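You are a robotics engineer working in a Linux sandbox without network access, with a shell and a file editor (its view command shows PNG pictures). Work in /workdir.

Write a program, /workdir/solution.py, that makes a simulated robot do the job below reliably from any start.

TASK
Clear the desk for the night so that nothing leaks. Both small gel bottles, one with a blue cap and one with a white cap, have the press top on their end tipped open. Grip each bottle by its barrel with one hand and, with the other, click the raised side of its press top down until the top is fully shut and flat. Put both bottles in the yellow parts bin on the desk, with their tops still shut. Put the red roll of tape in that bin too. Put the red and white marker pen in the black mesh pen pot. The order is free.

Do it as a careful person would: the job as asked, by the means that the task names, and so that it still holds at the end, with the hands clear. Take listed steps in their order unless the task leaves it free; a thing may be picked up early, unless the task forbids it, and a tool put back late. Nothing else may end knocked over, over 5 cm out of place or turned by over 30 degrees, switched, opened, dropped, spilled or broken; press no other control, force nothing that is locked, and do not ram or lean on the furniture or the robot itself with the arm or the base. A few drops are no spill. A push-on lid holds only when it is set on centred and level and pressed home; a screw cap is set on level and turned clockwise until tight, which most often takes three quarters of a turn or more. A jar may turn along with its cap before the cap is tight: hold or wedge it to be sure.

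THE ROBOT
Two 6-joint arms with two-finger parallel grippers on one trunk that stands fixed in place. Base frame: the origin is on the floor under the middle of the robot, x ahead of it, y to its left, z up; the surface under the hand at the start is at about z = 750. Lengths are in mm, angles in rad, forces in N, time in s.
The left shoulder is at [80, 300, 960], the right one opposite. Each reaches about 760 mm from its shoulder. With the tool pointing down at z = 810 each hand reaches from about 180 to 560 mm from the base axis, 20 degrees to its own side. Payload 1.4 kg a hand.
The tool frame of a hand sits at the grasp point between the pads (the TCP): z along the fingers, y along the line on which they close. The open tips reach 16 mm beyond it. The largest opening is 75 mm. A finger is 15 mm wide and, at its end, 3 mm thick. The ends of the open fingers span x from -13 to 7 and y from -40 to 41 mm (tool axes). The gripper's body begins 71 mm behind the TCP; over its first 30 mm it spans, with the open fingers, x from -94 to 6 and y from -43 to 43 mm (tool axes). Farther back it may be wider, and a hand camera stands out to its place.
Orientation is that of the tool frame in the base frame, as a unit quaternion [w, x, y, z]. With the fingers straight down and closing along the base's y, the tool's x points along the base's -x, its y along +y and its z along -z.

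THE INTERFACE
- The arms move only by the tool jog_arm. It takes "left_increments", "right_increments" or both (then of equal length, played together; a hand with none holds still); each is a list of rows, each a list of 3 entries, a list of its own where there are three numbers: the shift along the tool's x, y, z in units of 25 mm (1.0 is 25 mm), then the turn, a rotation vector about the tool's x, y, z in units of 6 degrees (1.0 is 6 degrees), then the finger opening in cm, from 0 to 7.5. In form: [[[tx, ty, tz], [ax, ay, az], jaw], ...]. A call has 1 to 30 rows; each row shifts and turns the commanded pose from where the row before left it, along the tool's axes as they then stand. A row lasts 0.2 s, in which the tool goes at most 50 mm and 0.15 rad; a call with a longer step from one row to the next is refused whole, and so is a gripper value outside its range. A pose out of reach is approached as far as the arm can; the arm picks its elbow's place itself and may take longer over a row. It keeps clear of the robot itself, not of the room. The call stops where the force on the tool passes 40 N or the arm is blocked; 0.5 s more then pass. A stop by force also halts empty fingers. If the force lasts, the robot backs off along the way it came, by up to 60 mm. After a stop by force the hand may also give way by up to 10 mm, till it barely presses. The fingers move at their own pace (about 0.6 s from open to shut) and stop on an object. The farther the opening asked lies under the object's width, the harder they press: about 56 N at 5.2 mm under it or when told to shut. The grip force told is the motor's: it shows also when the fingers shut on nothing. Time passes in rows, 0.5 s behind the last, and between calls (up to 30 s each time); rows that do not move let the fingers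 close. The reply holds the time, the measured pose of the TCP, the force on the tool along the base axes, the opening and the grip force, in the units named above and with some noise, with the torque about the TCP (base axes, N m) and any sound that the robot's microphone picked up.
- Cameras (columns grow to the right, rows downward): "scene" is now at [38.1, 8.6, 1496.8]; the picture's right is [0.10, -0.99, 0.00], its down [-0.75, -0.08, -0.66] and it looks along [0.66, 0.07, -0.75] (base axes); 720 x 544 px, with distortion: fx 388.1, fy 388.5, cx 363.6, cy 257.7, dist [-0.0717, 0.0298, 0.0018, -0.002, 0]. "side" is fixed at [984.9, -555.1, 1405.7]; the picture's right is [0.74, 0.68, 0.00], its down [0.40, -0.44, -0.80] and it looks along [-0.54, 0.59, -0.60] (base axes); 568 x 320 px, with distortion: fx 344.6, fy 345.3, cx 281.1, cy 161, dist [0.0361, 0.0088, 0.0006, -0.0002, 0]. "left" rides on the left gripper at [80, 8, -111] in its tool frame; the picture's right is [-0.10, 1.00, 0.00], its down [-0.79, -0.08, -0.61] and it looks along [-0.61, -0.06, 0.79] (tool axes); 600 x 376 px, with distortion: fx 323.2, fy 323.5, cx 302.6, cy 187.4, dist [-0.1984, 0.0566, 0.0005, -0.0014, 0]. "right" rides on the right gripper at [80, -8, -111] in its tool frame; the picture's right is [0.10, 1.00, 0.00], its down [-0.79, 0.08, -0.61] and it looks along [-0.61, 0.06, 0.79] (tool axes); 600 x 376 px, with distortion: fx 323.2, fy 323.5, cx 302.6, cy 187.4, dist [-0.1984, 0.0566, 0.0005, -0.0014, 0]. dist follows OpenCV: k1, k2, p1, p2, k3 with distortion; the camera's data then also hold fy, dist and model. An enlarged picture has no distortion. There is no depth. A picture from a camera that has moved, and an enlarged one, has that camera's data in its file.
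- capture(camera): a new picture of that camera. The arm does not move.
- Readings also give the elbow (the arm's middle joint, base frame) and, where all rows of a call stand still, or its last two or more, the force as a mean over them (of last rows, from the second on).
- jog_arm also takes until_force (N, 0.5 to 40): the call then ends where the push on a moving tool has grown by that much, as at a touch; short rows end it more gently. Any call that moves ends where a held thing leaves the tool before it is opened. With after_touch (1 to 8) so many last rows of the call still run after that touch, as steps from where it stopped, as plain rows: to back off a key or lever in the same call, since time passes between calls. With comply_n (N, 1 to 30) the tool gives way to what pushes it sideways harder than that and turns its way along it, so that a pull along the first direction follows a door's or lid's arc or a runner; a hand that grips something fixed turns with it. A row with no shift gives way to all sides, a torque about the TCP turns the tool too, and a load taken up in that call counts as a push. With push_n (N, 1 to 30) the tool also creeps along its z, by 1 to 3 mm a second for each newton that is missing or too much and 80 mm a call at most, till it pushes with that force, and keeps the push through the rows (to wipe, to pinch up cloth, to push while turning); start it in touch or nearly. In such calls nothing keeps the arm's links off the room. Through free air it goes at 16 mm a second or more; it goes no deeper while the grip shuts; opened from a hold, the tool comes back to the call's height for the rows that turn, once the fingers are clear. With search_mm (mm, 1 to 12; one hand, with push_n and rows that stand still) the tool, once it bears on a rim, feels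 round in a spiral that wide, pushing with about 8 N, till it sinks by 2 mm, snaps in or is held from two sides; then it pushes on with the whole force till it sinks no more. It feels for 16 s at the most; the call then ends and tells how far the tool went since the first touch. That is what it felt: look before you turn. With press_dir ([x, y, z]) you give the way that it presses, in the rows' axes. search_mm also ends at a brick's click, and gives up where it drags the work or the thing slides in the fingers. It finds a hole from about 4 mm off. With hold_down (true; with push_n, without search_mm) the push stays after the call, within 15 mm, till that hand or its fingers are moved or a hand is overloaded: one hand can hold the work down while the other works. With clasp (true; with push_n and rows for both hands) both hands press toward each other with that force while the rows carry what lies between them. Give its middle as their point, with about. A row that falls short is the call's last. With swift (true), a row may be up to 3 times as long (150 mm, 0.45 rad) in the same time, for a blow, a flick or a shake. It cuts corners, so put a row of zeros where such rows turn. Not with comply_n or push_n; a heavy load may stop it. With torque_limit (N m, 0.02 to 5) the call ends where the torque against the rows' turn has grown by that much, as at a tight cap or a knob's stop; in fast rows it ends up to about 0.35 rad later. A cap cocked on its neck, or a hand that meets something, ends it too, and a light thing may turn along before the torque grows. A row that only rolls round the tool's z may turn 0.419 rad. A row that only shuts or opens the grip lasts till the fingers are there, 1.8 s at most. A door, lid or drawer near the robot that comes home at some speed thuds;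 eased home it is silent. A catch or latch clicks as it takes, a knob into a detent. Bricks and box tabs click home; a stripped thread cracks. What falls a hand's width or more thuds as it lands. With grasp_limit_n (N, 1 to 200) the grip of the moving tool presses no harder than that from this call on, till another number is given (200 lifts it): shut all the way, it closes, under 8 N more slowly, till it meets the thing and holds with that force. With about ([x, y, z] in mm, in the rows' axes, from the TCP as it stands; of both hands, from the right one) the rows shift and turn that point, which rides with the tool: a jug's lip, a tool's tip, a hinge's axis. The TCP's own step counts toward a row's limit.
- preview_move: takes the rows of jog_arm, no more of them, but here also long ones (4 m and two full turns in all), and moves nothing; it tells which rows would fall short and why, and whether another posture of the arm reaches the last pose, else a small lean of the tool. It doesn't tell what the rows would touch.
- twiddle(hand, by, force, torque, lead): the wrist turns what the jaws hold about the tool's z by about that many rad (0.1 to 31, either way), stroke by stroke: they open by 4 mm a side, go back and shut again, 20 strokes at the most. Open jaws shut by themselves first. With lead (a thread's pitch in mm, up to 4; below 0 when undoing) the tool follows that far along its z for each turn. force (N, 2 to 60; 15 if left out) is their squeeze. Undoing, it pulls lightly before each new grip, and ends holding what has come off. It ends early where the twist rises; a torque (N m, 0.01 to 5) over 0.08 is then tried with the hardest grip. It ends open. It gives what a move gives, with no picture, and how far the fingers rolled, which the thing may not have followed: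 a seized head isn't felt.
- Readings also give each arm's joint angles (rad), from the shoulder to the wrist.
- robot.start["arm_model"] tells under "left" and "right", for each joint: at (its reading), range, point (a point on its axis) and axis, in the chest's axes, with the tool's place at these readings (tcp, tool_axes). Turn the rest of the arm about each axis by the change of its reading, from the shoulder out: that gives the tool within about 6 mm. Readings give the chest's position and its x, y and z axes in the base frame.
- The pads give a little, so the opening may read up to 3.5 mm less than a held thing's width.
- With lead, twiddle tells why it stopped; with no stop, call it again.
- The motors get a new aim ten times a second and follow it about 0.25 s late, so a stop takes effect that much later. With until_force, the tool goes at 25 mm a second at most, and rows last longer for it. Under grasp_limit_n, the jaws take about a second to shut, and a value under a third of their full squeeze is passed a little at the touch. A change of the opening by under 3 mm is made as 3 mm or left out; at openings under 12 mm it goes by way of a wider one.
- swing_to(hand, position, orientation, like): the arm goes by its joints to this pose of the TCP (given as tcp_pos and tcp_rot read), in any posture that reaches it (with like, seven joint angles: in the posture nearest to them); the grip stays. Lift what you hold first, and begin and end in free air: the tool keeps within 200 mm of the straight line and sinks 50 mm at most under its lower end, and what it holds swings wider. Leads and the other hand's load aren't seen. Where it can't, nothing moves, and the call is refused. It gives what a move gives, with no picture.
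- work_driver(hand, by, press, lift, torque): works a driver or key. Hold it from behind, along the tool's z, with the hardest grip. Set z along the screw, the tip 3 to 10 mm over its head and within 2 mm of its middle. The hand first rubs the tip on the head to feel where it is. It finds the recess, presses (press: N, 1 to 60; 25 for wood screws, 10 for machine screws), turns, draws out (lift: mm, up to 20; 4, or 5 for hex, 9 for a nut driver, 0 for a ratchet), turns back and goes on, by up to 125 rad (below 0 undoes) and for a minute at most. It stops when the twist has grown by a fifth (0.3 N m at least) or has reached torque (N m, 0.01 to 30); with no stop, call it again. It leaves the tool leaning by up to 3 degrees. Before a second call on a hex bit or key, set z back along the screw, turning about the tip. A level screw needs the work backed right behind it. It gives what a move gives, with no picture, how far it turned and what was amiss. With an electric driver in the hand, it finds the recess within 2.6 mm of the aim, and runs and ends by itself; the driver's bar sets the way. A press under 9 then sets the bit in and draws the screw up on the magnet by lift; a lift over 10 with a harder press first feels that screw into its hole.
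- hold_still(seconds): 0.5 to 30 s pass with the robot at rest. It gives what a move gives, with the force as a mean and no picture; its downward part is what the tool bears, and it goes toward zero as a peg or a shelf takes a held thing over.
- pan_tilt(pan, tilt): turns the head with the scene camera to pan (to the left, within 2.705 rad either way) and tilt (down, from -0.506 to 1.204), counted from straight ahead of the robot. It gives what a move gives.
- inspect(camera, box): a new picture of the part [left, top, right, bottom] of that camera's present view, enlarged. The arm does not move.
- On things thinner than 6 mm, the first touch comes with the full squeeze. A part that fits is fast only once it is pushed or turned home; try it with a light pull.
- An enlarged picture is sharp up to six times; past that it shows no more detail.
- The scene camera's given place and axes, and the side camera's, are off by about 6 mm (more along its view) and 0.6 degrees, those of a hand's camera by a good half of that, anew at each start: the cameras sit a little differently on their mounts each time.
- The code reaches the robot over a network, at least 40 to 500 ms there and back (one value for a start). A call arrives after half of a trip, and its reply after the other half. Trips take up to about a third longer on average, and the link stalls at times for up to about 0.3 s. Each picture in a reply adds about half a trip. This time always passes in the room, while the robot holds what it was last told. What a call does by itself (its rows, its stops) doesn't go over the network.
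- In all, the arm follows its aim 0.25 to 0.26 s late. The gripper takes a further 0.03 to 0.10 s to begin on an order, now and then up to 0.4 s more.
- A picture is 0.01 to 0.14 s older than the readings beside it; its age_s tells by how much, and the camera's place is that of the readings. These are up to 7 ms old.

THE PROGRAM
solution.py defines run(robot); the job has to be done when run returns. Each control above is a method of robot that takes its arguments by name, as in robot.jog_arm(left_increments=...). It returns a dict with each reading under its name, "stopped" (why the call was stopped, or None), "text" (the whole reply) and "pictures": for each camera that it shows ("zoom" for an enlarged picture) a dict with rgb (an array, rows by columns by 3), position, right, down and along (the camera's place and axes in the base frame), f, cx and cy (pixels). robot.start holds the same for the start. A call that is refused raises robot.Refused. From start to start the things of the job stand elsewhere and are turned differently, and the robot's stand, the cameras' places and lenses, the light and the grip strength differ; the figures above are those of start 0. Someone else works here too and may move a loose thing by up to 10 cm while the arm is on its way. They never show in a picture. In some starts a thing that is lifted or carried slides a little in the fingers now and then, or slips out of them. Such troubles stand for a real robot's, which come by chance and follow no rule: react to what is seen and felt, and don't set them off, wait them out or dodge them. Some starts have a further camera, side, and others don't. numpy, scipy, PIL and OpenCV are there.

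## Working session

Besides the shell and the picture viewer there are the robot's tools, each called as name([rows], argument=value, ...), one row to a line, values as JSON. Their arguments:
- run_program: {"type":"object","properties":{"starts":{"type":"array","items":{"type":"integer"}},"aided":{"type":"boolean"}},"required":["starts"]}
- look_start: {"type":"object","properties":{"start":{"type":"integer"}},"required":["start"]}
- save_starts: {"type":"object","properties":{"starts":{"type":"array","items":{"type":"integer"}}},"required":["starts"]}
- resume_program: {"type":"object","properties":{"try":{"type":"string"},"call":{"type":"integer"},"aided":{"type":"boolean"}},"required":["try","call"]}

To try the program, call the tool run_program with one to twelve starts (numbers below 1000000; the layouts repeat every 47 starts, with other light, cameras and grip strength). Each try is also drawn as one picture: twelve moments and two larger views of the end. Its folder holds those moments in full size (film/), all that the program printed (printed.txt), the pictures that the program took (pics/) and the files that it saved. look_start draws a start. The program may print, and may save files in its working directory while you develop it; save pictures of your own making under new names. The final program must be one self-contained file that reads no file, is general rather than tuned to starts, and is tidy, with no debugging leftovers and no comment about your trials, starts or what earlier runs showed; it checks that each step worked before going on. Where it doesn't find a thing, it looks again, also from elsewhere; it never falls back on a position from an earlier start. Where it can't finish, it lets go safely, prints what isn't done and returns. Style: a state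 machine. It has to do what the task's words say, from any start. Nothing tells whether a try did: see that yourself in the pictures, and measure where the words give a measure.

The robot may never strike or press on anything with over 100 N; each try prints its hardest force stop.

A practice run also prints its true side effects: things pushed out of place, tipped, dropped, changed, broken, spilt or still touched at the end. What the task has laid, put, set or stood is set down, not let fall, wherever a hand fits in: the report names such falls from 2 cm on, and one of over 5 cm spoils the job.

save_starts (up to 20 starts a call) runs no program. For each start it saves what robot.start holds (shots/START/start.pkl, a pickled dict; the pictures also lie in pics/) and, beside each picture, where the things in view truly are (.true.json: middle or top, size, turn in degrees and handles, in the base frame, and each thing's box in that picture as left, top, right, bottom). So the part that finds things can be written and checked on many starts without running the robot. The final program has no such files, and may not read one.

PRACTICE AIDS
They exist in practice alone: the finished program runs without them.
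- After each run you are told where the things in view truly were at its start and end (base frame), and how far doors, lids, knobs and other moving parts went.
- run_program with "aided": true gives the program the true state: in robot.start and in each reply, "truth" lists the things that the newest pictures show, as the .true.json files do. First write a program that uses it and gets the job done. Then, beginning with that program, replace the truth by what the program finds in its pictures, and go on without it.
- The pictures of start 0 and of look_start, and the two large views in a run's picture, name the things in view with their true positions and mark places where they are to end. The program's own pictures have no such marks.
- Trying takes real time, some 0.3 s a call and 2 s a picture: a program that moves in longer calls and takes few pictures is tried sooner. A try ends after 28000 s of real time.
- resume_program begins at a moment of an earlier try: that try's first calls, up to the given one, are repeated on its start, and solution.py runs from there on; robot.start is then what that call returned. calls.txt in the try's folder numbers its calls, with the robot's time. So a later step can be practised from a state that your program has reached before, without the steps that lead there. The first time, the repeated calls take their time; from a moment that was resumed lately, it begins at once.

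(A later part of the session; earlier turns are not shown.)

```bash
cd /workdir; cat src/c_shapes.py src/d_vision.py
```

```text
# ------------------------------------------------------ shapes and clearance

BOTTLE_HALF_HEIGHT, CAP_TOP, CAP_RADIUS = 44.5, 57.0, 11.5
FINGER_PROFILE = ((16, -5, 3), (8, -12, 4.5), (0, -18, 6.5), (-10, -25, 10), (-20, -34, 14),
                  (-33, -55, 25), (-46, -94, 36), (-58, -94, 36))
FINGERTIP = np.array([[x, y, 16.0] for x in (-4.0, 5.5) for y in (-2.0, 2.0)])


def hand_balls(side, jaw):
    """The hand as balls (x, y, z, radius) in the tool frame."""
    balls = []
    for z, edge, thick in FINGER_PROFILE:
        for s in (1, -1):
            if z > -15:
                balls += [(x, s * (jaw / 2 + thick), z, 0) for x in np.linspace(7, edge, 2 + (z < 5))]
                balls += [(x, s * jaw / 2, z, 0) for x in (7, edge)]
            else:
                r = thick / 2
                balls += [(x, s * (jaw / 2 + r), z, r) for x in np.linspace(10 - r, edge + r - 3, 4)]
    balls += [(x, y, -70, 15) for x in np.linspace(-82, -6, 5) for y in (-33, -11, 11, 33)]
    balls += [(-44, 0, z, 33) for z in (-100, -125, -150)]
    balls += [(x, 8 * SIDE[side], -116, 9) for x in range(-4, 70, 12)] + [(86, 8 * SIDE[side], -116, 20)]
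    return np.array(balls, float)


def moved_balls(pose, balls):
    points = carry(pose, balls[:, :3])
    return np.concatenate([points, np.broadcast_to(balls[:, 3:], points.shape[:-1] + (1,))], -1)


def arm_balls(side, q, jaw):
    """The whole arm as balls in the base frame."""
    pose, joints = skeleton(side, q)
    top, elbow, wrist, pivot, motor = np.moveaxis(joints, -2, 0)
    centres = [top + (elbow - top) * t for t in (0, 0.25, 0.5, 0.75, 1)]
    centres += [elbow + (wrist - elbow) * t for t in (0.2, 0.4, 0.6, 0.8, 1)] + [pivot, motor]
    centres = np.stack(centres, -2)
    radii = np.broadcast_to(np.array([50.0] * 5 + [42.0] * 5 + [40.0, 38.0])[:, None], centres.shape[:-1] + (1,))
    return np.concatenate([moved_balls(pose, hand_balls(side, jaw)), np.concatenate([centres, radii], -1)], -2)


def gap_between(balls, others):
    """Least distance from each set of balls to the matching set of others."""
    a, b = balls[..., :3] - others[..., :1, :3], others[..., :3] - others[..., :1, :3]
    square = (a * a).sum(-1)[..., None] + (b * b).sum(-1)[..., None, :] - 2 * a @ np.swapaxes(b, -1, -2)
    return (np.sqrt(np.maximum(square, 0)) - balls[..., 3:] - others[..., None, :, 3]).min((-1, -2))


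def prism_distance(points, prism):
    """Signed distance to an upright prism with rounded corners, hollow if it has a wall."""
    x, y, half_x, half_y, corner, low, high, wall = prism
    dx, dy = np.abs(points[:, 0] - x) - half_x + corner, np.abs(points[:, 1] - y) - half_y + corner
    flat = np.hypot(np.maximum(dx, 0), np.maximum(dy, 0)) + np.minimum(np.maximum(dx, dy), 0) - corner
    if wall:
        flat = np.abs(flat + wall / 2) - wall / 2
    tall = np.maximum(low - points[:, 2], points[:, 2] - high)
    return np.hypot(np.maximum(flat, 0), np.maximum(tall, 0)) + np.minimum(np.maximum(flat, tall), 0)


def ring_of_balls(radius, z, size, count):
    return [(radius * math.cos(a), radius * math.sin(a), z, size) for a in np.arange(count) * 2 * np.pi / count]


TRUNK = [(-100, 0, 270, 440, 0, 0, 858, 0), (60, 300, 56, 56, 56, 0, 1000, 0), (60, -300, 56, 56, 56, 0, 1000, 0)]
PRISMS = {
    "bottle": [(0, 0, 19, 12.5, 10, -44.5, 31, 0), (0, 0, 11.5, 11.5, 11.5, 31, 60, 0)],
    "tape": [(0, 0, 31, 31, 31, -9.5, 9.5, 15)],
    "marker": [(0, 0, 67.5, 9.5, 4, -9, 10, 0)],
    "pot": [(0, 0, 40, 40, 40, -49, 49, 3)],
    "bin": [(71.5, 0, 3.5, 117.5, 0, -62.5, 62.5, 0), (-71.5, 0, 3.5, 117.5, 0, -62.5, 62.5, 0),
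            (0, 114.5, 75, 3, 0, -62.5, 62.5, 0), (0, 110, 75, 7.5, 0, 52, 62.5, 0),
            (0, -114.5, 75, 3, 0, -62.5, 5, 0)],
}
BALLS = {kind: np.array(balls, float) for kind, balls in {
    "bottle": [(x, 0, z, 12.5) for x in (-7, 7) for z in (-32, -15, 2, 19)] + [(0, 0, 46, 12)],
    "tape": ring_of_balls(22, 0, 9.5, 14),
    "marker": [(x, 0, 0, 9) for x in np.linspace(-58.5, 58.5, 12)],
    "pot": ring_of_balls(25, -34, 15, 8) + ring_of_balls(25, 34, 15, 8),
    "bin": [(x, y, z, 12) for z in (-50.5, 0, 50.5) for x in np.linspace(-64, 64, 7)
            for y in np.linspace(-107, 107, 11) if abs(x) > 63 or abs(y) > 106],
}.items()}
REST_HEIGHT = {"bottle": 44.5, "tape": 9.5, "marker": 9.0, "pot": 49.0, "bin": 62.5}
CONTAINER_FLOOR = DESK + 4.0
CLUTTER_HEIGHT = 55.0
MAP_CORNER, MAP_CELL, MAP_CELLS = np.array([100.0, -600.0]), 4.0, (240, 320)
ROOMY = 30.0


def trunk_gap(balls):
    """Clearance of each ball of a flat list from the robot's base plate and the columns on it."""
    gap = np.full(len(balls), ROOMY)
    near = np.flatnonzero(balls[:, 0] - balls[:, 3] < 220)
    gap[near] = np.min([prism_distance(balls[near], prism) for prism in TRUNK], 0) - balls[near, 3] - 6
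    return np.where(balls[:, 3] < 45, gap, ROOMY)


def map_cells(points):
    cells = np.rint((points[..., :2] - MAP_CORNER) / MAP_CELL).astype(int)
    return np.clip(cells[..., 0], 0, MAP_CELLS[0] - 1), np.clip(cells[..., 1], 0, MAP_CELLS[1] - 1)


def map_points():
    return np.concatenate([MAP_CORNER + MAP_CELL * np.moveaxis(np.indices(MAP_CELLS), 0, -1),
                           np.full(MAP_CELLS + (1,), DESK)], -1)


def map_distance(cells):
    """For each marked cell of a map, the distance to the nearest unmarked one."""
    return np.minimum(cv2.distanceTransform(cells, cv2.DIST_L2, 5), 1000) * MAP_CELL


def distance_to(kind, pose, balls):
    """Distance of each ball of a flat list to a thing; exact up to ROOMY."""
    reach = max(math.hypot(abs(p[0]) + p[2], abs(p[1]) + p[3], max(-p[5], p[6])) for p in PRISMS[kind])
    offset = balls[:, :3] - pose[:3, 3]
    near = np.flatnonzero(np.einsum("ij,ij->i", offset, offset) < (reach + ROOMY + balls[:, 3]) ** 2)
    local = offset[near] @ pose[:3, :3]
    distance = np.full(len(balls), ROOMY)
    distance[near] = np.min([prism_distance(local, p) for p in PRISMS[kind]], 0) - balls[near, 3]
    return distance


# ------------------------------------------------------------------- vision

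def ramp(x, zero, one):
    return np.clip((x - zero) / (one - zero), 0, 1)


class View:
    """A picture with its lens, the camera pose as read, and soft colour maps."""

    def __init__(self, picture, camera, joints=None):
        self.camera, self.joints, self.rgb = camera, joints, picture["rgb"]
        axes = np.stack([picture["right"], picture["down"], picture["along"]], 1)
        self.read = frame(picture["position"], Rotation.from_matrix(axes).as_matrix())
        self.pose = self.read
        self.focal = np.array([picture["f"], picture.get("fy", picture["f"])])
        self.centre = np.array([picture["cx"], picture["cy"]])
        self.distortion = picture.get("dist")
        self.size = np.array(self.rgb.shape[1::-1])
        self.open = np.ones(self.rgb.shape[:2], np.float32)
        smooth = cv2.GaussianBlur(self.rgb.astype(np.float32) / 255, (0, 0), 0.8)
        red, green, blue = self.channels = cv2.split(smooth + 0.004)
        hsv = cv2.cvtColor(smooth, cv2.COLOR_RGB2HSV)
        hue, sat, val = (hsv[..., 0] + 60) % 360 - 60, hsv[..., 1], hsv[..., 2]
        wood = ramp(hue, 10, 17) * ramp(hue, 50, 42) * ramp(sat, 0.14, 0.24) * ramp(val, 0.08, 0.13)
        wood_red, wood_green, wood_blue = (np.average(channel, weights=wood + 1e-6) for channel in self.channels)
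        greener, bluer = np.log(green / red * wood_red / wood_green), np.log(blue / green * wood_green / wood_blue)
        self.colours = {
            "wood": wood,
            "red": ramp(hue, 20, 10) * ramp(hue, -40, -25) * ramp(sat, 0.25, 0.42) * ramp(val, 0.08, 0.14),
            "yellow": ramp(sat * hue / 60, 0.34, 0.46) * ramp(hue, 33, 38) * ramp(hue, 70, 60) * ramp(val, 0.1, 0.16),
            "blue": ramp(blue / green, 0.92, 1.2) * ramp(red / blue, 1.7, 1.3),
            "white": ramp(sat, 0.36, 0.2) * ramp(val, 0.22, 0.32),
            "dark": ramp(sat, 0.45, 0.25) * ramp(val, 0.36, 0.26),
            "mesh": ramp(val * sat / (wood_red - wood_blue + 1e-3), 0.72, 0.22) * ramp(val, 0.42, 0.3),
            "front label": ramp(greener - 0.45 * bluer, 0.14, 0.26),
            "back label": ramp(bluer - greener, 0.03, 0.17) * ramp(greener, -0.05, 0.05),
        }

    def depth(self, points):
        return (points - self.pose[:3, 3]) @ self.pose[:3, 2]

    def project(self, points):
        d = (points - self.pose[:3, 3]) @ self.pose[:3, :3]
        z = np.maximum(d[..., 2], 1.0)
        x, y = d[..., 0] / z, d[..., 1] / z
        if self.distortion is not None:
            k1, k2, p1, p2, k3 = self.distortion
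            r2 = np.minimum(x * x + y * y, 2.0)
            k = 1 + r2 * (k1 + r2 * (k2 + r2 * k3))
            x, y = x * k + 2 * p1 * x * y + p2 * (r2 + 2 * x * x), y * k + p1 * (r2 + 2 * y * y) + 2 * p2 * x * y
        return np.stack([x, y], -1) * self.focal + self.centre

    def sample(self, image, pixels, order=1):
        if order == 0:
            column, row = np.moveaxis(np.clip(pixels + 0.5, 0, self.size - 1).astype(int), -1, 0)
            return image[row, column]
        return map_coordinates(image, [pixels[..., 1], pixels[..., 0]], order=1, mode="nearest")

    def scale(self, point):
        """Pixels to the millimetre at a point."""
        return self.focal[0] / max(self.depth(point), 50.0)

    def shows(self, pixels):
        """Which pixels lie in the picture and are not covered by the robot."""
        inside = ((pixels > 2) & (pixels < self.size - 3)).all(-1)
        return inside & (self.sample(self.open, pixels, 0) > 0.5)

    def cover(self, points):
        """Mark the outline of a convex body as covered."""
        points = points[self.depth(points) > 15]
        if len(points) > 2:
            pixels = np.clip(self.project(points), -4000, 4000).astype(np.int32)
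            cv2.fillConvexPoly(self.open, cv2.convexHull(pixels), 0.0)

    def without(self, bodies):
        """A copy of the view in which these convex bodies are covered too."""
        view = copy.copy(self)
        view.open = self.open.copy()
        for points in bodies:
            view.cover(points)
        return view


def discs(*rings, count=32):
    return np.array([ball[:3] for radius, z in rings for ball in ring_of_balls(radius, z, 0, count)])


def rod(*rings):
    return discs(*rings)[:, [2, 0, 1]]


def block(xs, ys, zs):
    return np.array([[x, y, z] for x in xs for y in ys for z in zs], float)


def corners_of(kind):
    return np.vstack([block((x - half_x, x + half_x), (y - half_y, y + half_y), (low, high))
                      for x, y, half_x, half_y, _, low, high, _ in PRISMS[kind]])


def bin_wall(bottom, top):
    return np.vstack([block(*bottom, [-62.5]), block(*top)])


def label(side, half_angle, low, high):
    """Points of a label on the oval barrel, and their outward normals."""
    _, angle, z = block([0], np.radians(np.linspace(-half_angle, half_angle, 13)), np.linspace(low, high, 8)).T
    points = np.c_[19 * np.sin(angle), 12.5 * side * np.cos(angle), z]
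    return points, unit(points / [19 ** 2, 12.5 ** 2, np.inf])


def finger(sign, jaw, profile, grow=0.0):
    return np.vstack([block((6.5 + grow, edge - grow), sign * np.array([jaw / 2 - grow, jaw / 2 + thick + grow]), [z + grow])
                      for z, edge, thick in profile])


CAP = discs((CAP_RADIUS, 32), (CAP_RADIUS, CAP_TOP))
OUTLINES = {
    "blue bottle": [(CAP, "blue")],
    "white bottle": [(CAP, "white")],
    "tape": [(discs((31, -9.5), (31, 9.5)), "red")],
    "marker": [(rod((9, 20), (9, 62), (7, 67.5)), "red"), (rod((8.5, -59), (8.5, 17)), "white"),
               (rod((8.5, -67.5), (8.5, -59)), "red")],
    "pot": [(discs((40, -49), (40, -43)), "mesh"), (discs((40, 45), (40, 49)), "mesh")],
    "bin": [(bin_wall(((66 * s, 69 * s), (-114, 114)), ((70 * s, 73 * s), (-117, 117), [62.5])), "yellow") for s in (1, -1)]
    + [(bin_wall(((-69, 69), (111, 114)), ((-73, 73), (114, 117), [62.5])), "yellow"),
       (bin_wall(((-69, 69), (-111, -114)), ((-71, 71), (-112, -115), [3])), "yellow"),
       (block((-69, 69), (-114, 114), (-62.5, -58)), "yellow")],
}
LABELS = {"front label": label(-1, 46, -32, 15), "back label": label(1, 54, -35, 18)}
FINGER_ENDS = ((14.5, -4, 1.7), (0, -16.4, 4.7), (-24, -32.4, 11))


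def outline(view, parts, pose, most=90):
    """Points of the parts' outlines in their own frame, outward directions in the picture, and colours."""
    hulls = []
    for points, colour in parts:
        pixels = view.project(carry(pose, points)).astype(np.float32)
        order = cv2.convexHull(pixels, returnPoints=False)[:, 0]
        order = np.r_[order, order[0]]
        edges = np.diff(pixels[order], axis=0)
        hulls.append((points[order], pixels[order], unit(edges[:, ::-1] * [1, -1]), np.linalg.norm(edges, axis=1) + 1e-9))
    spacing = max(sum(hull[3].sum() for hull in hulls) / (most * len(parts) ** 0.5), 2.0)
    found = []
    for i, (points, pixels, normals, lengths) in enumerate(hulls):
        ends = np.r_[0, np.cumsum(lengths)]
        way = np.arange(0, ends[-1], spacing)
        edge = np.minimum(np.searchsorted(ends, way, side="right") - 1, len(lengths) - 1)
        spots = points[edge] + np.diff(points, axis=0)[edge] * ((way - ends[edge]) / lengths[edge])[:, None]
        beyond = view.project(carry(pose, spots)) + 2 * normals[edge]
        keep = np.ones(len(spots), bool)
        for j, other in enumerate(hulls):
            if j != i and parts[j][1] == parts[i][1]:
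                keep &= ((beyond[:, None] - other[1][:-1]) * other[2]).sum(-1).max(1) > 0
        found.append((spots[keep], normals[edge][keep], np.full(keep.sum(), parts[i][1])))
    return [np.concatenate(column) for column in zip(*found)]


def nearest_edges(view, pixels, normals, colours, reach):
    """Along each normal, how far off the colour ends, and how clearly."""
    half = 3
    offsets = np.arange(-reach - half, reach + half + 1)
    profile = np.zeros((len(pixels), len(offsets)))
    for colour in set(colours):
        i = colours == colour
        profile[i] = view.sample(view.colours[colour], pixels[i, None] + normals[i, None] * offsets[:, None])
    windows = np.lib.stride_tricks.sliding_window_view(profile, 2 * half + 1, axis=1)
    contrast = windows @ np.r_[np.ones(half), 0, -np.ones(half)] / half
    best = np.argmax(contrast * (1 - 0.3 * np.abs(offsets[half:-half]) / reach), 1)
    around = (best - reach)[:, None] + np.arange(-2.5, 3)
    spots = pixels[:, None] + normals[:, None] * around[..., None]
    change = sum(np.diff(view.sample(channel, spots), axis=1) ** 2 for channel in view.channels) ** 2 * [0.5, 1, 1, 1, 0.5]
    return best - reach + change @ np.arange(-2, 3) / (change.sum(1) + 1e-12), contrast[np.arange(len(best)), best]


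class Fit:
    """A model's outline fitted to a picture.

    twist is the measured change from the expected pose and noise its covariance; share tells how
    much of the outline is in sight, quality how much of that lies on an edge of the right colour.
    """

    def __init__(self, view, parts, expected, start, leeway, in_sight, slack=5.0):
        self.pose, self.quality, self.share = start, 0.0, 0.0
        scale = view.scale(start[:3, 3])
        stiffness = np.linalg.inv(leeway)
        twist = twist_between(expected, start)
        for reach in np.maximum(np.array([1, 0.6, 0.35, 0.2]) * slack * scale, 2.5):
            spots, normals, colours = outline(view, parts, self.pose)
            points = carry(self.pose, spots)
            pixels = view.project(points)
            seen = in_sight(points, pixels)
            offset, contrast = nearest_edges(view, pixels, normals, colours, int(reach + 0.5))
            edges = pixels + normals * offset[:, None]
            trust = np.where(seen & (contrast > 0.25) & view.shows(edges), np.minimum(contrast, 0.7) / 0.7, 0)
            self.share = seen.mean()
            if np.count_nonzero(trust) < 8:
                return
            for _ in range(3):
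                points = carry(self.pose, spots)
                pixels = view.project(points)
                error = ((edges - pixels) * normals).sum(1)
                slope = ((view.project(points[:, None] + 0.1 * np.eye(3)) - pixels[:, None]) * normals[:, None]).sum(-1) / 0.1
                slope = np.c_[slope, np.cross(points - self.pose[:3, 3], slope)]
                weight = trust / (1 + (error / max(reach / 3, 0.6 * scale)) ** 2) * 25 / len(spots) / max(0.7, 0.3 * scale) ** 2
                information, pull = (slope.T * weight) @ slope, (slope.T * weight) @ (error + slope @ twist)
                twist = np.linalg.solve(information + stiffness, pull)
                self.pose = nudged(expected, twist)
        self.quality = ((trust > 0) & (np.abs(error) < max(1.3, 1.3 * scale))).sum() / seen.sum()
        vague = np.diag(np.repeat([1 / 200 ** 2, 1 / 2 ** 2], 3))
        self.noise = np.linalg.inv(information + vague)
        self.twist = self.noise @ (pull + vague @ twist)


def sweep(view, parts, postures, centre, radius, step):
    """Slide a model, in each of its postures, over the desk; returns (score, pose), best first."""
    tiles = int(np.ceil(2 * radius / (140.0 if view.camera == "scene" else 70.0)))
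    tile = 2 * radius / tiles
    cells = np.linspace(-tile / 2, tile / 2, int(tile / step) + 2)
    shifts = block(cells, cells, [0])
    middles = (np.arange(tiles) - (tiles - 1) / 2) * tile
    key_points, key_colour = parts[0][0], view.colours[parts[0][1]]
    found = []
    for middle in block(centre[0] + middles, centre[1] + middles, [0]):
        best = (0.0, None)
        for pose in shifted(np.array(postures), middle):
            keys = carry(pose, key_points).mean(0) + shifts
            pixels = view.project(keys)
            ahead = view.depth(keys) > 70
            if not (ahead & view.shows(pixels) & (view.sample(key_colour, pixels, 0) > 0.3)).any():
                continue
            spots, normals, colours = outline(view, parts, pose, 28)
            spots, across = carry(pose, spots), 0.8 * step * normals @ view.pose[:3, :2].T
            tried = shifts[ahead]
            for some in (slice(0, None, 5), slice(None)):
                points = spots[some] + tried[:, None]
                inner, outer = view.project(points - across[some]), view.project(points + across[some])
                seen = view.shows(inner) & view.shows(outer)
                contrast = np.zeros(seen.shape)
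                for colour in set(colours[some]):
                    i, image = colours[some] == colour, view.colours[colour]
                    contrast[:, i] = view.sample(image, inner[:, i], 0) - view.sample(image, outer[:, i], 0)
                score = (contrast * seen).sum(1) / (0.8 * seen.sum(1) + 0.2 * seen.shape[1])
                tried = tried[np.argsort(-score)[:80]]
            if score.max() > best[0]:
                best = (score.max(), shifted(pose, tried[0]))
        if best[1] is not None:
            found.append(best)
    return sorted(found, key=lambda item: -item[0])


def label_votes(view, poses, in_sight):
    """How well the two labels show where each pose of a bottle would put them."""
    votes = np.zeros(len(poses))
    for colour, (points, normals) in LABELS.items():
        points = carry(poses, points)
        facing = (normals @ np.swapaxes(poses[:, :3, :3], 1, 2) * unit(view.pose[:3, 3] - points)).sum(-1)
        pixels = view.project(points)
        seen = in_sight(points.reshape(-1, 3), pixels.reshape(-1, 2)).reshape(facing.shape)
        votes += (np.maximum(facing, 0) * seen * (2 * view.sample(view.colours[colour], pixels) - 1)).mean(1)
    return votes * ramp(view.scale(poses[0, :3, 3]), 0.3, 1.2)
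```

```bash
cd /workdir; cat src/e_world.py
```

```text
# -------------------------------------------------------------- world model

ARM_SLOTS = {"left": slice(0, 12), "right": slice(12, 24)}
SCENE_SLOT = slice(24, 30)
JOINT_DOUBT = np.array([0.015, 0.025, 0.035, 0.035, 0.03, 0.055])
JOINT_DRIFT = np.array([0.0007, 0.001, 0.0015, 0.002, 0.002, 0.003])
MOUNT_DOUBT = np.array([2.5, 2.5, 4.0, 0.008, 0.006, 0.006])
MODEL_DOUBT = {"bottle": 0.6, "tape": 0.6, "marker": 0.7, "pot": 1.2, "bin": 2.0}
WIDTH = {"bottle": 23.0, "tape": 62.0, "marker": 60.0, "pot": 80.0, "bin": 160.0}
SWEEP_STEP = {"bottle": 3.0, "tape": 4.0, "marker": 4.0, "pot": 3.5, "bin": 8.0}
EDGE_ROOM = {"bottle": 12.0, "tape": 20.0, "marker": 35.0, "pot": 25.0, "bin": 40.0}
SURPRISE = 25.0
CLEARLY = 0.6
YAWS = np.radians(np.arange(0, 360, 10))
WORK_AREA = np.array([650.0, 0.0, DESK]), 490.0


def resting(kind, pose, ground=DESK):
    """The pose in which a thing comes to rest when it is let go at about this one."""
    return frame([*pose[:2, 3], ground + REST_HEIGHT[kind]], spin("z", yaw_of(pose)))


class Thing:
    """One of the things that the task names."""

    def __init__(self, name, slot):
        self.name, self.kind, self.slot = name, name.split()[-1], slot
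        self.pose = self.home = self.holder = self.grip = self.inside = None
        self.seen = self.missed = self.shut = False
        self.votes = np.zeros(len(YAWS))
        self.false_places, self.read_from = [], []
        self.handled = self.readings = 0

    @property
    def upright(self):
        return self.pose[2, 2] > 0.8

    @property
    def parts(self):
        return OUTLINES[self.name]

    def postures(self):
        """The ways in which it may rest on the desk."""
        turns = spin("z", YAWS if self.kind in ("marker", "bin") else np.zeros(1))
        return frame((0, 0, DESK + REST_HEIGHT[self.kind]), turns)

    def vote(self, votes):
        """Add evidence on how a bottle is turned, and turn its pose to where most of it points."""
        self.votes = self.votes + votes
        best = self.votes.argmax()
        self.votes = np.roll(self.votes, -best)
        self.pose = self.pose @ frame(rotation=spin("z", YAWS[best]))

    def certainty(self, apart=1.0):
        """By how much a bottle's turn leads all turns that differ from it by over that angle."""
        return self.votes[0] - self.votes[np.abs(wrap(YAWS)) > apart].max()


class World:
    """Where the things are and how far off the arms' and cameras' readings are, in one Kalman filter."""

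    def __init__(self, robot):
        self.errors = np.zeros(30)
        self.arms = {side: Arm(robot, side, self.errors[slot][:6]) for side, slot in ARM_SLOTS.items()}
        self.things = {name: Thing(name, slice(30 + 3 * i, 33 + 3 * i)) for i, name in enumerate(OUTLINES)}
        doubt = [JOINT_DOUBT, MOUNT_DOUBT] * 2 + [2 * MOUNT_DOUBT, np.ones(3 * len(OUTLINES))]
        self.covariance = np.diag(np.concatenate(doubt) ** 2)
        self.clutter = np.full(MAP_CELLS, ROOMY + 60)
        self.inland = np.zeros(MAP_CELLS)
        self.lenses = {side: View(robot.start["pictures"][side], side) for side in SIDE}

    def standing(self):
        return [thing for thing in self.things.values() if thing.pose is not None and thing.holder is None]

    def put(self, thing, pose, doubt, turn_doubt):
        """Give a thing a new pose, taking along what lies in it, and trust it by so much less."""
        for other in self.things.values():
            if other.inside is thing and other.pose is not None and thing.pose is not None:
                self.put(other, pose @ inverse(thing.pose) @ other.pose, doubt, turn_doubt)
        thing.pose = pose
        self.covariance[thing.slot, thing.slot] += np.diag([doubt, doubt, turn_doubt]) ** 2

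    def set_down(self, thing, pose, container):
        """Note that a hand has let go of a thing at this pose."""
        thing.holder, thing.inside = None, container
        if not (container and thing.kind == "marker"):
            pose = resting(thing.kind, pose, CONTAINER_FLOOR if container else DESK)
        self.put(thing, pose, 8.0 if container else 3.0, 0.05)

    def doubt_arm(self, side, doubt):
        slot = ARM_SLOTS[side]
        self.covariance[slot, slot][:6, :6] += np.diag(doubt ** 2)

    # ---- the desk

    def map_desk(self, view):
        """The desk surely spans the ground between the things; what else is not wood is clutter."""
        feet = np.vstack([moved_balls(thing.pose, BALLS[thing.kind]) for thing in self.standing()])
        spanned = np.zeros(MAP_CELLS, np.uint8)
        cv2.fillConvexPoly(spanned, cv2.convexHull(np.stack(map_cells(feet)[::-1], 1).astype(np.int32)), 1)
        self.inland = map_distance(spanned) - map_distance(1 - spanned)
        rest = view.without([carry(thing.pose, 1.15 * corners_of(thing.kind)) for thing in self.standing()])
        pixels = view.project(map_points())
        odd = (rest.shows(pixels) & (view.sample(view.colours["wood"], pixels) < 0.3)).astype(np.uint8)
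        self.clutter = map_distance(1 - cv2.morphologyEx(odd, cv2.MORPH_OPEN, np.ones((3, 3))))

    def off_desk(self, kind, poses):
        return barrier(EDGE_ROOM[kind] - self.inland[map_cells(poses[..., :3, 3])], 5)

    # ---- cameras

    def camera_pose(self, view, errors):
        if view.camera == "scene":
            return view.read @ nudged(np.eye(4), errors[SCENE_SLOT])
        offsets, mount = errors[ARM_SLOTS[view.camera]].reshape(2, 6)
        true, read = tool_pose(view.camera, np.array([view.joints + offsets, view.joints]))
        return true @ inverse(read) @ view.read @ nudged(np.eye(4), mount)

    def prepare(self, view):
        """Place the view's camera as well as is known, and find how it depends on the errors."""
        view.pose = self.camera_pose(view, self.errors)
        view.slopes = np.zeros((6, len(self.covariance)))
        for i in range(30)[ARM_SLOTS.get(view.camera, SCENE_SLOT)]:
            view.slopes[:, i] = twist_between(view.pose, self.camera_pose(view, self.errors + 1e-5 * np.eye(30)[i])) / 1e-5

    def view(self, picture, camera):
        """Make a view of a new picture, with the robot and its loads masked."""
        view = View(picture, camera, self.arms[camera].read if camera in self.arms else None)
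        self.prepare(view)
        for side, arm in self.arms.items():
            grow = 2.0 if side == camera else 9.0
            for sign in (1, -1):
                for profile in zip(FINGER_PROFILE, FINGER_PROFILE[1:]):
                    view.cover(carry(arm.pose, finger(sign, arm.width, profile, grow)))
            view.cover(carry(arm.pose, block((4, -94), (-70, 70), (-48, -100))))
            if side != camera:
                for *centre, radius in arm_balls(side, arm.q, arm.width):
                    view.cover(centre + discs((radius + grow, 0), count=10) @ view.pose[:3, :3].T)
        for thing in self.things.values():
            if thing.holder:
                view.cover(carry(thing.holder.pose @ thing.grip, corners_of(thing.kind)))
        return view

    def hand_view(self, side):
        """The lens of a hand's camera at the place where the hand is now."""
        view = copy.copy(self.lenses[side])
        view.joints, view.read = self.arms[side].read, tool_pose(side, self.arms[side].read) @ self.arms[side].mount
        view.pose = self.camera_pose(view, self.errors)
        return view

    def apparent(self, view, point, slot=None):
        """How the pose at which something at a point shows depends on the filter's state."""
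        shift, turn = view.slopes[:3], view.slopes[3:]
        slopes = -np.vstack([shift + np.cross(turn.T, point - view.pose[:3, 3]).T, turn])
        if slot:
            slopes[[0, 1, 5], slot] = np.eye(3)
        return slopes

    def hidden(self, thing, points, ways):
        """Whether other things stand in the way, looking from each of a thing's points."""
        rays = points[:, None] + ways[:, None] * np.arange(6, 190, 5)[:, None]
        balls = np.c_[rays.reshape(-1, 3), np.zeros(rays[..., 0].size)]
        hidden = np.zeros(len(points), bool)
        for other in self.standing():
            if other is not thing:
                hidden |= distance_to(other.kind, other.pose, balls).reshape(len(points), -1).min(1) < 2
        return hidden

    def in_sight(self, view, thing):
        """A test of which of a thing's points are hidden neither by the robot nor by other things."""
        return lambda points, pixels: (view.shows(pixels) & (view.depth(points) > 40)
                                       & ~self.hidden(thing, points, unit(view.pose[:3, 3] - points)))

    # ---- measuring

    def measure(self, view, thing, expected, start, covariance):
        """Fit a thing's outline; the fit also gets its slopes and the doubt in the model."""
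        slopes = self.apparent(view, expected[:3, 3], thing.slot)
        ray = expected[:3, 3] - view.pose[:3, 3]
        doubt = np.diag(np.repeat([MODEL_DOUBT[thing.kind], 0.015], 3) ** 2)
        doubt[:3, :3] += (0.015 + 2.5 / WIDTH[thing.kind] / view.scale(expected[:3, 3])) ** 2 * np.outer(ray, ray)
        leeway = slopes @ covariance @ slopes.T + 2 * doubt
        fit = Fit(view, thing.parts, expected, start, leeway, self.in_sight(view, thing), SWEEP_STEP[thing.kind] + 2)
        if fit.quality > 0:
            if thing.kind != "bin":
                axis = expected[:3, 0 if thing.kind == "marker" else 2]
                doubt[3:, 3:] += 100 * np.outer(axis, axis)
            fit.slopes, fit.noise = slopes, fit.noise + doubt
        return fit

    def measure_fingers(self, view):
        """Fit the outline of a hand's own fingertips, which tells how its camera is mounted."""
        arm = self.arms[view.camera]
        pose = tool_pose(arm.side, view.joints + arm.offsets)
        slopes = self.apparent(view, pose[:3, 3])
        slopes[:, ARM_SLOTS[arm.side]][:, :6] = 0
        doubt = np.diag(np.repeat([0.6, 0.03], 3) ** 2)
        bare = copy.copy(view)
        bare.open = np.ones_like(view.open)
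        parts = [(finger(sign, arm.width, ends), "dark") for sign in (1, -1) for ends in zip(FINGER_ENDS, FINGER_ENDS[1:])]
        fit = Fit(bare, parts, pose, pose, slopes @ self.covariance @ slopes.T + doubt / 4,
                  lambda points, pixels: carry(inverse(pose), points)[:, 2] > FINGER_ENDS[-1][0] + 4, 6.0)
        if fit.quality > 0:
            fit.slopes, fit.noise = slopes, fit.noise + doubt
        return fit

    def weigh(self, fits):
        """The correction that the fits ask for and the covariance after it, leaving out those that disagree."""
        fits = dict(fits)
        while fits:
            slopes = np.vstack([fit.slopes for fit in fits.values()])
            twists = np.concatenate([fit.twist for fit in fits.values()])
            weight = np.linalg.inv(slopes @ self.covariance @ slopes.T + block_diag(*[fit.noise for fit in fits.values()]))
            pull = weight @ twists
            blocks = [slice(i, i + 6) for i in range(0, len(pull), 6)]
            surprise = [pull[i] @ np.linalg.solve(weight[i, i], pull[i]) for i in blocks]
            if max(surprise) < SURPRISE:
                spread = self.covariance @ slopes.T
                return fits, spread @ pull, self.covariance - spread @ weight @ spread.T
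            del fits[list(fits)[int(np.argmax(surprise))]]
        return fits, np.zeros(len(self.covariance)), self.covariance

    def correct(self, view, correction, covariance):
        self.errors += correction[:30]
        self.covariance = (covariance + covariance.T) / 2
        for thing in self.standing():
            x, y, yaw = correction[thing.slot]
            thing.pose = nudged(thing.pose, np.array([x, y, 0, 0, 0, yaw * (thing.kind in ("marker", "bin") or not thing.upright)]))
        self.prepare(view)

    def observe(self, view, fingers=False):
        """Update all that a view shows; each thing is marked as seen, missed or neither."""
        if view.camera in self.arms:
            self.doubt_arm(view.camera, JOINT_DRIFT)
        self.prepare(view)
        own = {"fingers": self.measure_fingers(view)} if fingers else {}
        correction, fits = np.zeros(len(self.covariance)), {}
        for first in (True, False):
            for thing in self.standing():
                slopes = self.apparent(view, thing.pose[:3, 3], thing.slot)
                start = nudged(thing.pose, slopes @ correction)
                doubt = np.sqrt(np.trace(slopes[:2] @ self.covariance @ slopes[:2].T))
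                if first and doubt > 3:
                    found = sweep(view, thing.parts, [shifted(start, -start[:3, 3] * [1, 1, 0])], start[:3, 3],
                                  min(2.5 * doubt, 90), SWEEP_STEP[thing.kind])
                    start = found[0][1] if found else start
                if first or thing not in used:
                    fits[thing] = self.measure(view, thing, thing.pose, start, self.covariance)
            used, correction, covariance = self.weigh(
                {key: fit for key, fit in {**own, **fits}.items() if fit.quality > 0.5 and fit.share > 0.25})
        self.correct(view, correction, covariance)
        for thing in self.things.values():
            fit = fits.get(thing)
            thing.seen = thing in used
            thing.missed = bool(fit) and not thing.seen and fit.share > 0.55
            if thing.seen and thing.kind == "bottle":
                self.read_labels(view, thing)
        return fits, used

    def read_labels(self, view, bottle):
        bottle.vote(label_votes(view, bottle.pose @ frame(rotation=spin("z", YAWS)), self.in_sight(view, bottle)))

    def find(self, view, thing, centre, radius):
        """Search a view for a thing whose place is not known; tells whether it is there."""
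        covariance = self.covariance.copy()
        covariance[thing.slot, thing.slot] += np.diag([8.0, 8.0, 0.2]) ** 2
        best, best_score = None, 0.0
        view = view.without([carry(other.pose, points) for other in self.standing()
                             if other is not thing and other.kind not in ("bin", "pot") for points, _ in other.parts])
        for score, pose in sweep(view, thing.parts, thing.postures(), centre, radius, SWEEP_STEP[thing.kind])[:5]:
            if any(np.linalg.norm(pose[:2, 3] - place) < 20 for place in thing.false_places):
                continue
            fit = self.measure(view, thing, pose, pose, covariance)
            if fit.quality > CLEARLY and fit.share > 0.5 and score + fit.quality > best_score:
                best, best_score = (pose, fit), score + fit.quality
        if best is None:
            return False
        self.put(thing, best[0], 30.0, 0.3)
        self.correct(view, *self.weigh({thing: best[1]})[1:])
        thing.votes = np.zeros(len(YAWS))
        thing.seen, thing.missed = True, False
        return True
```

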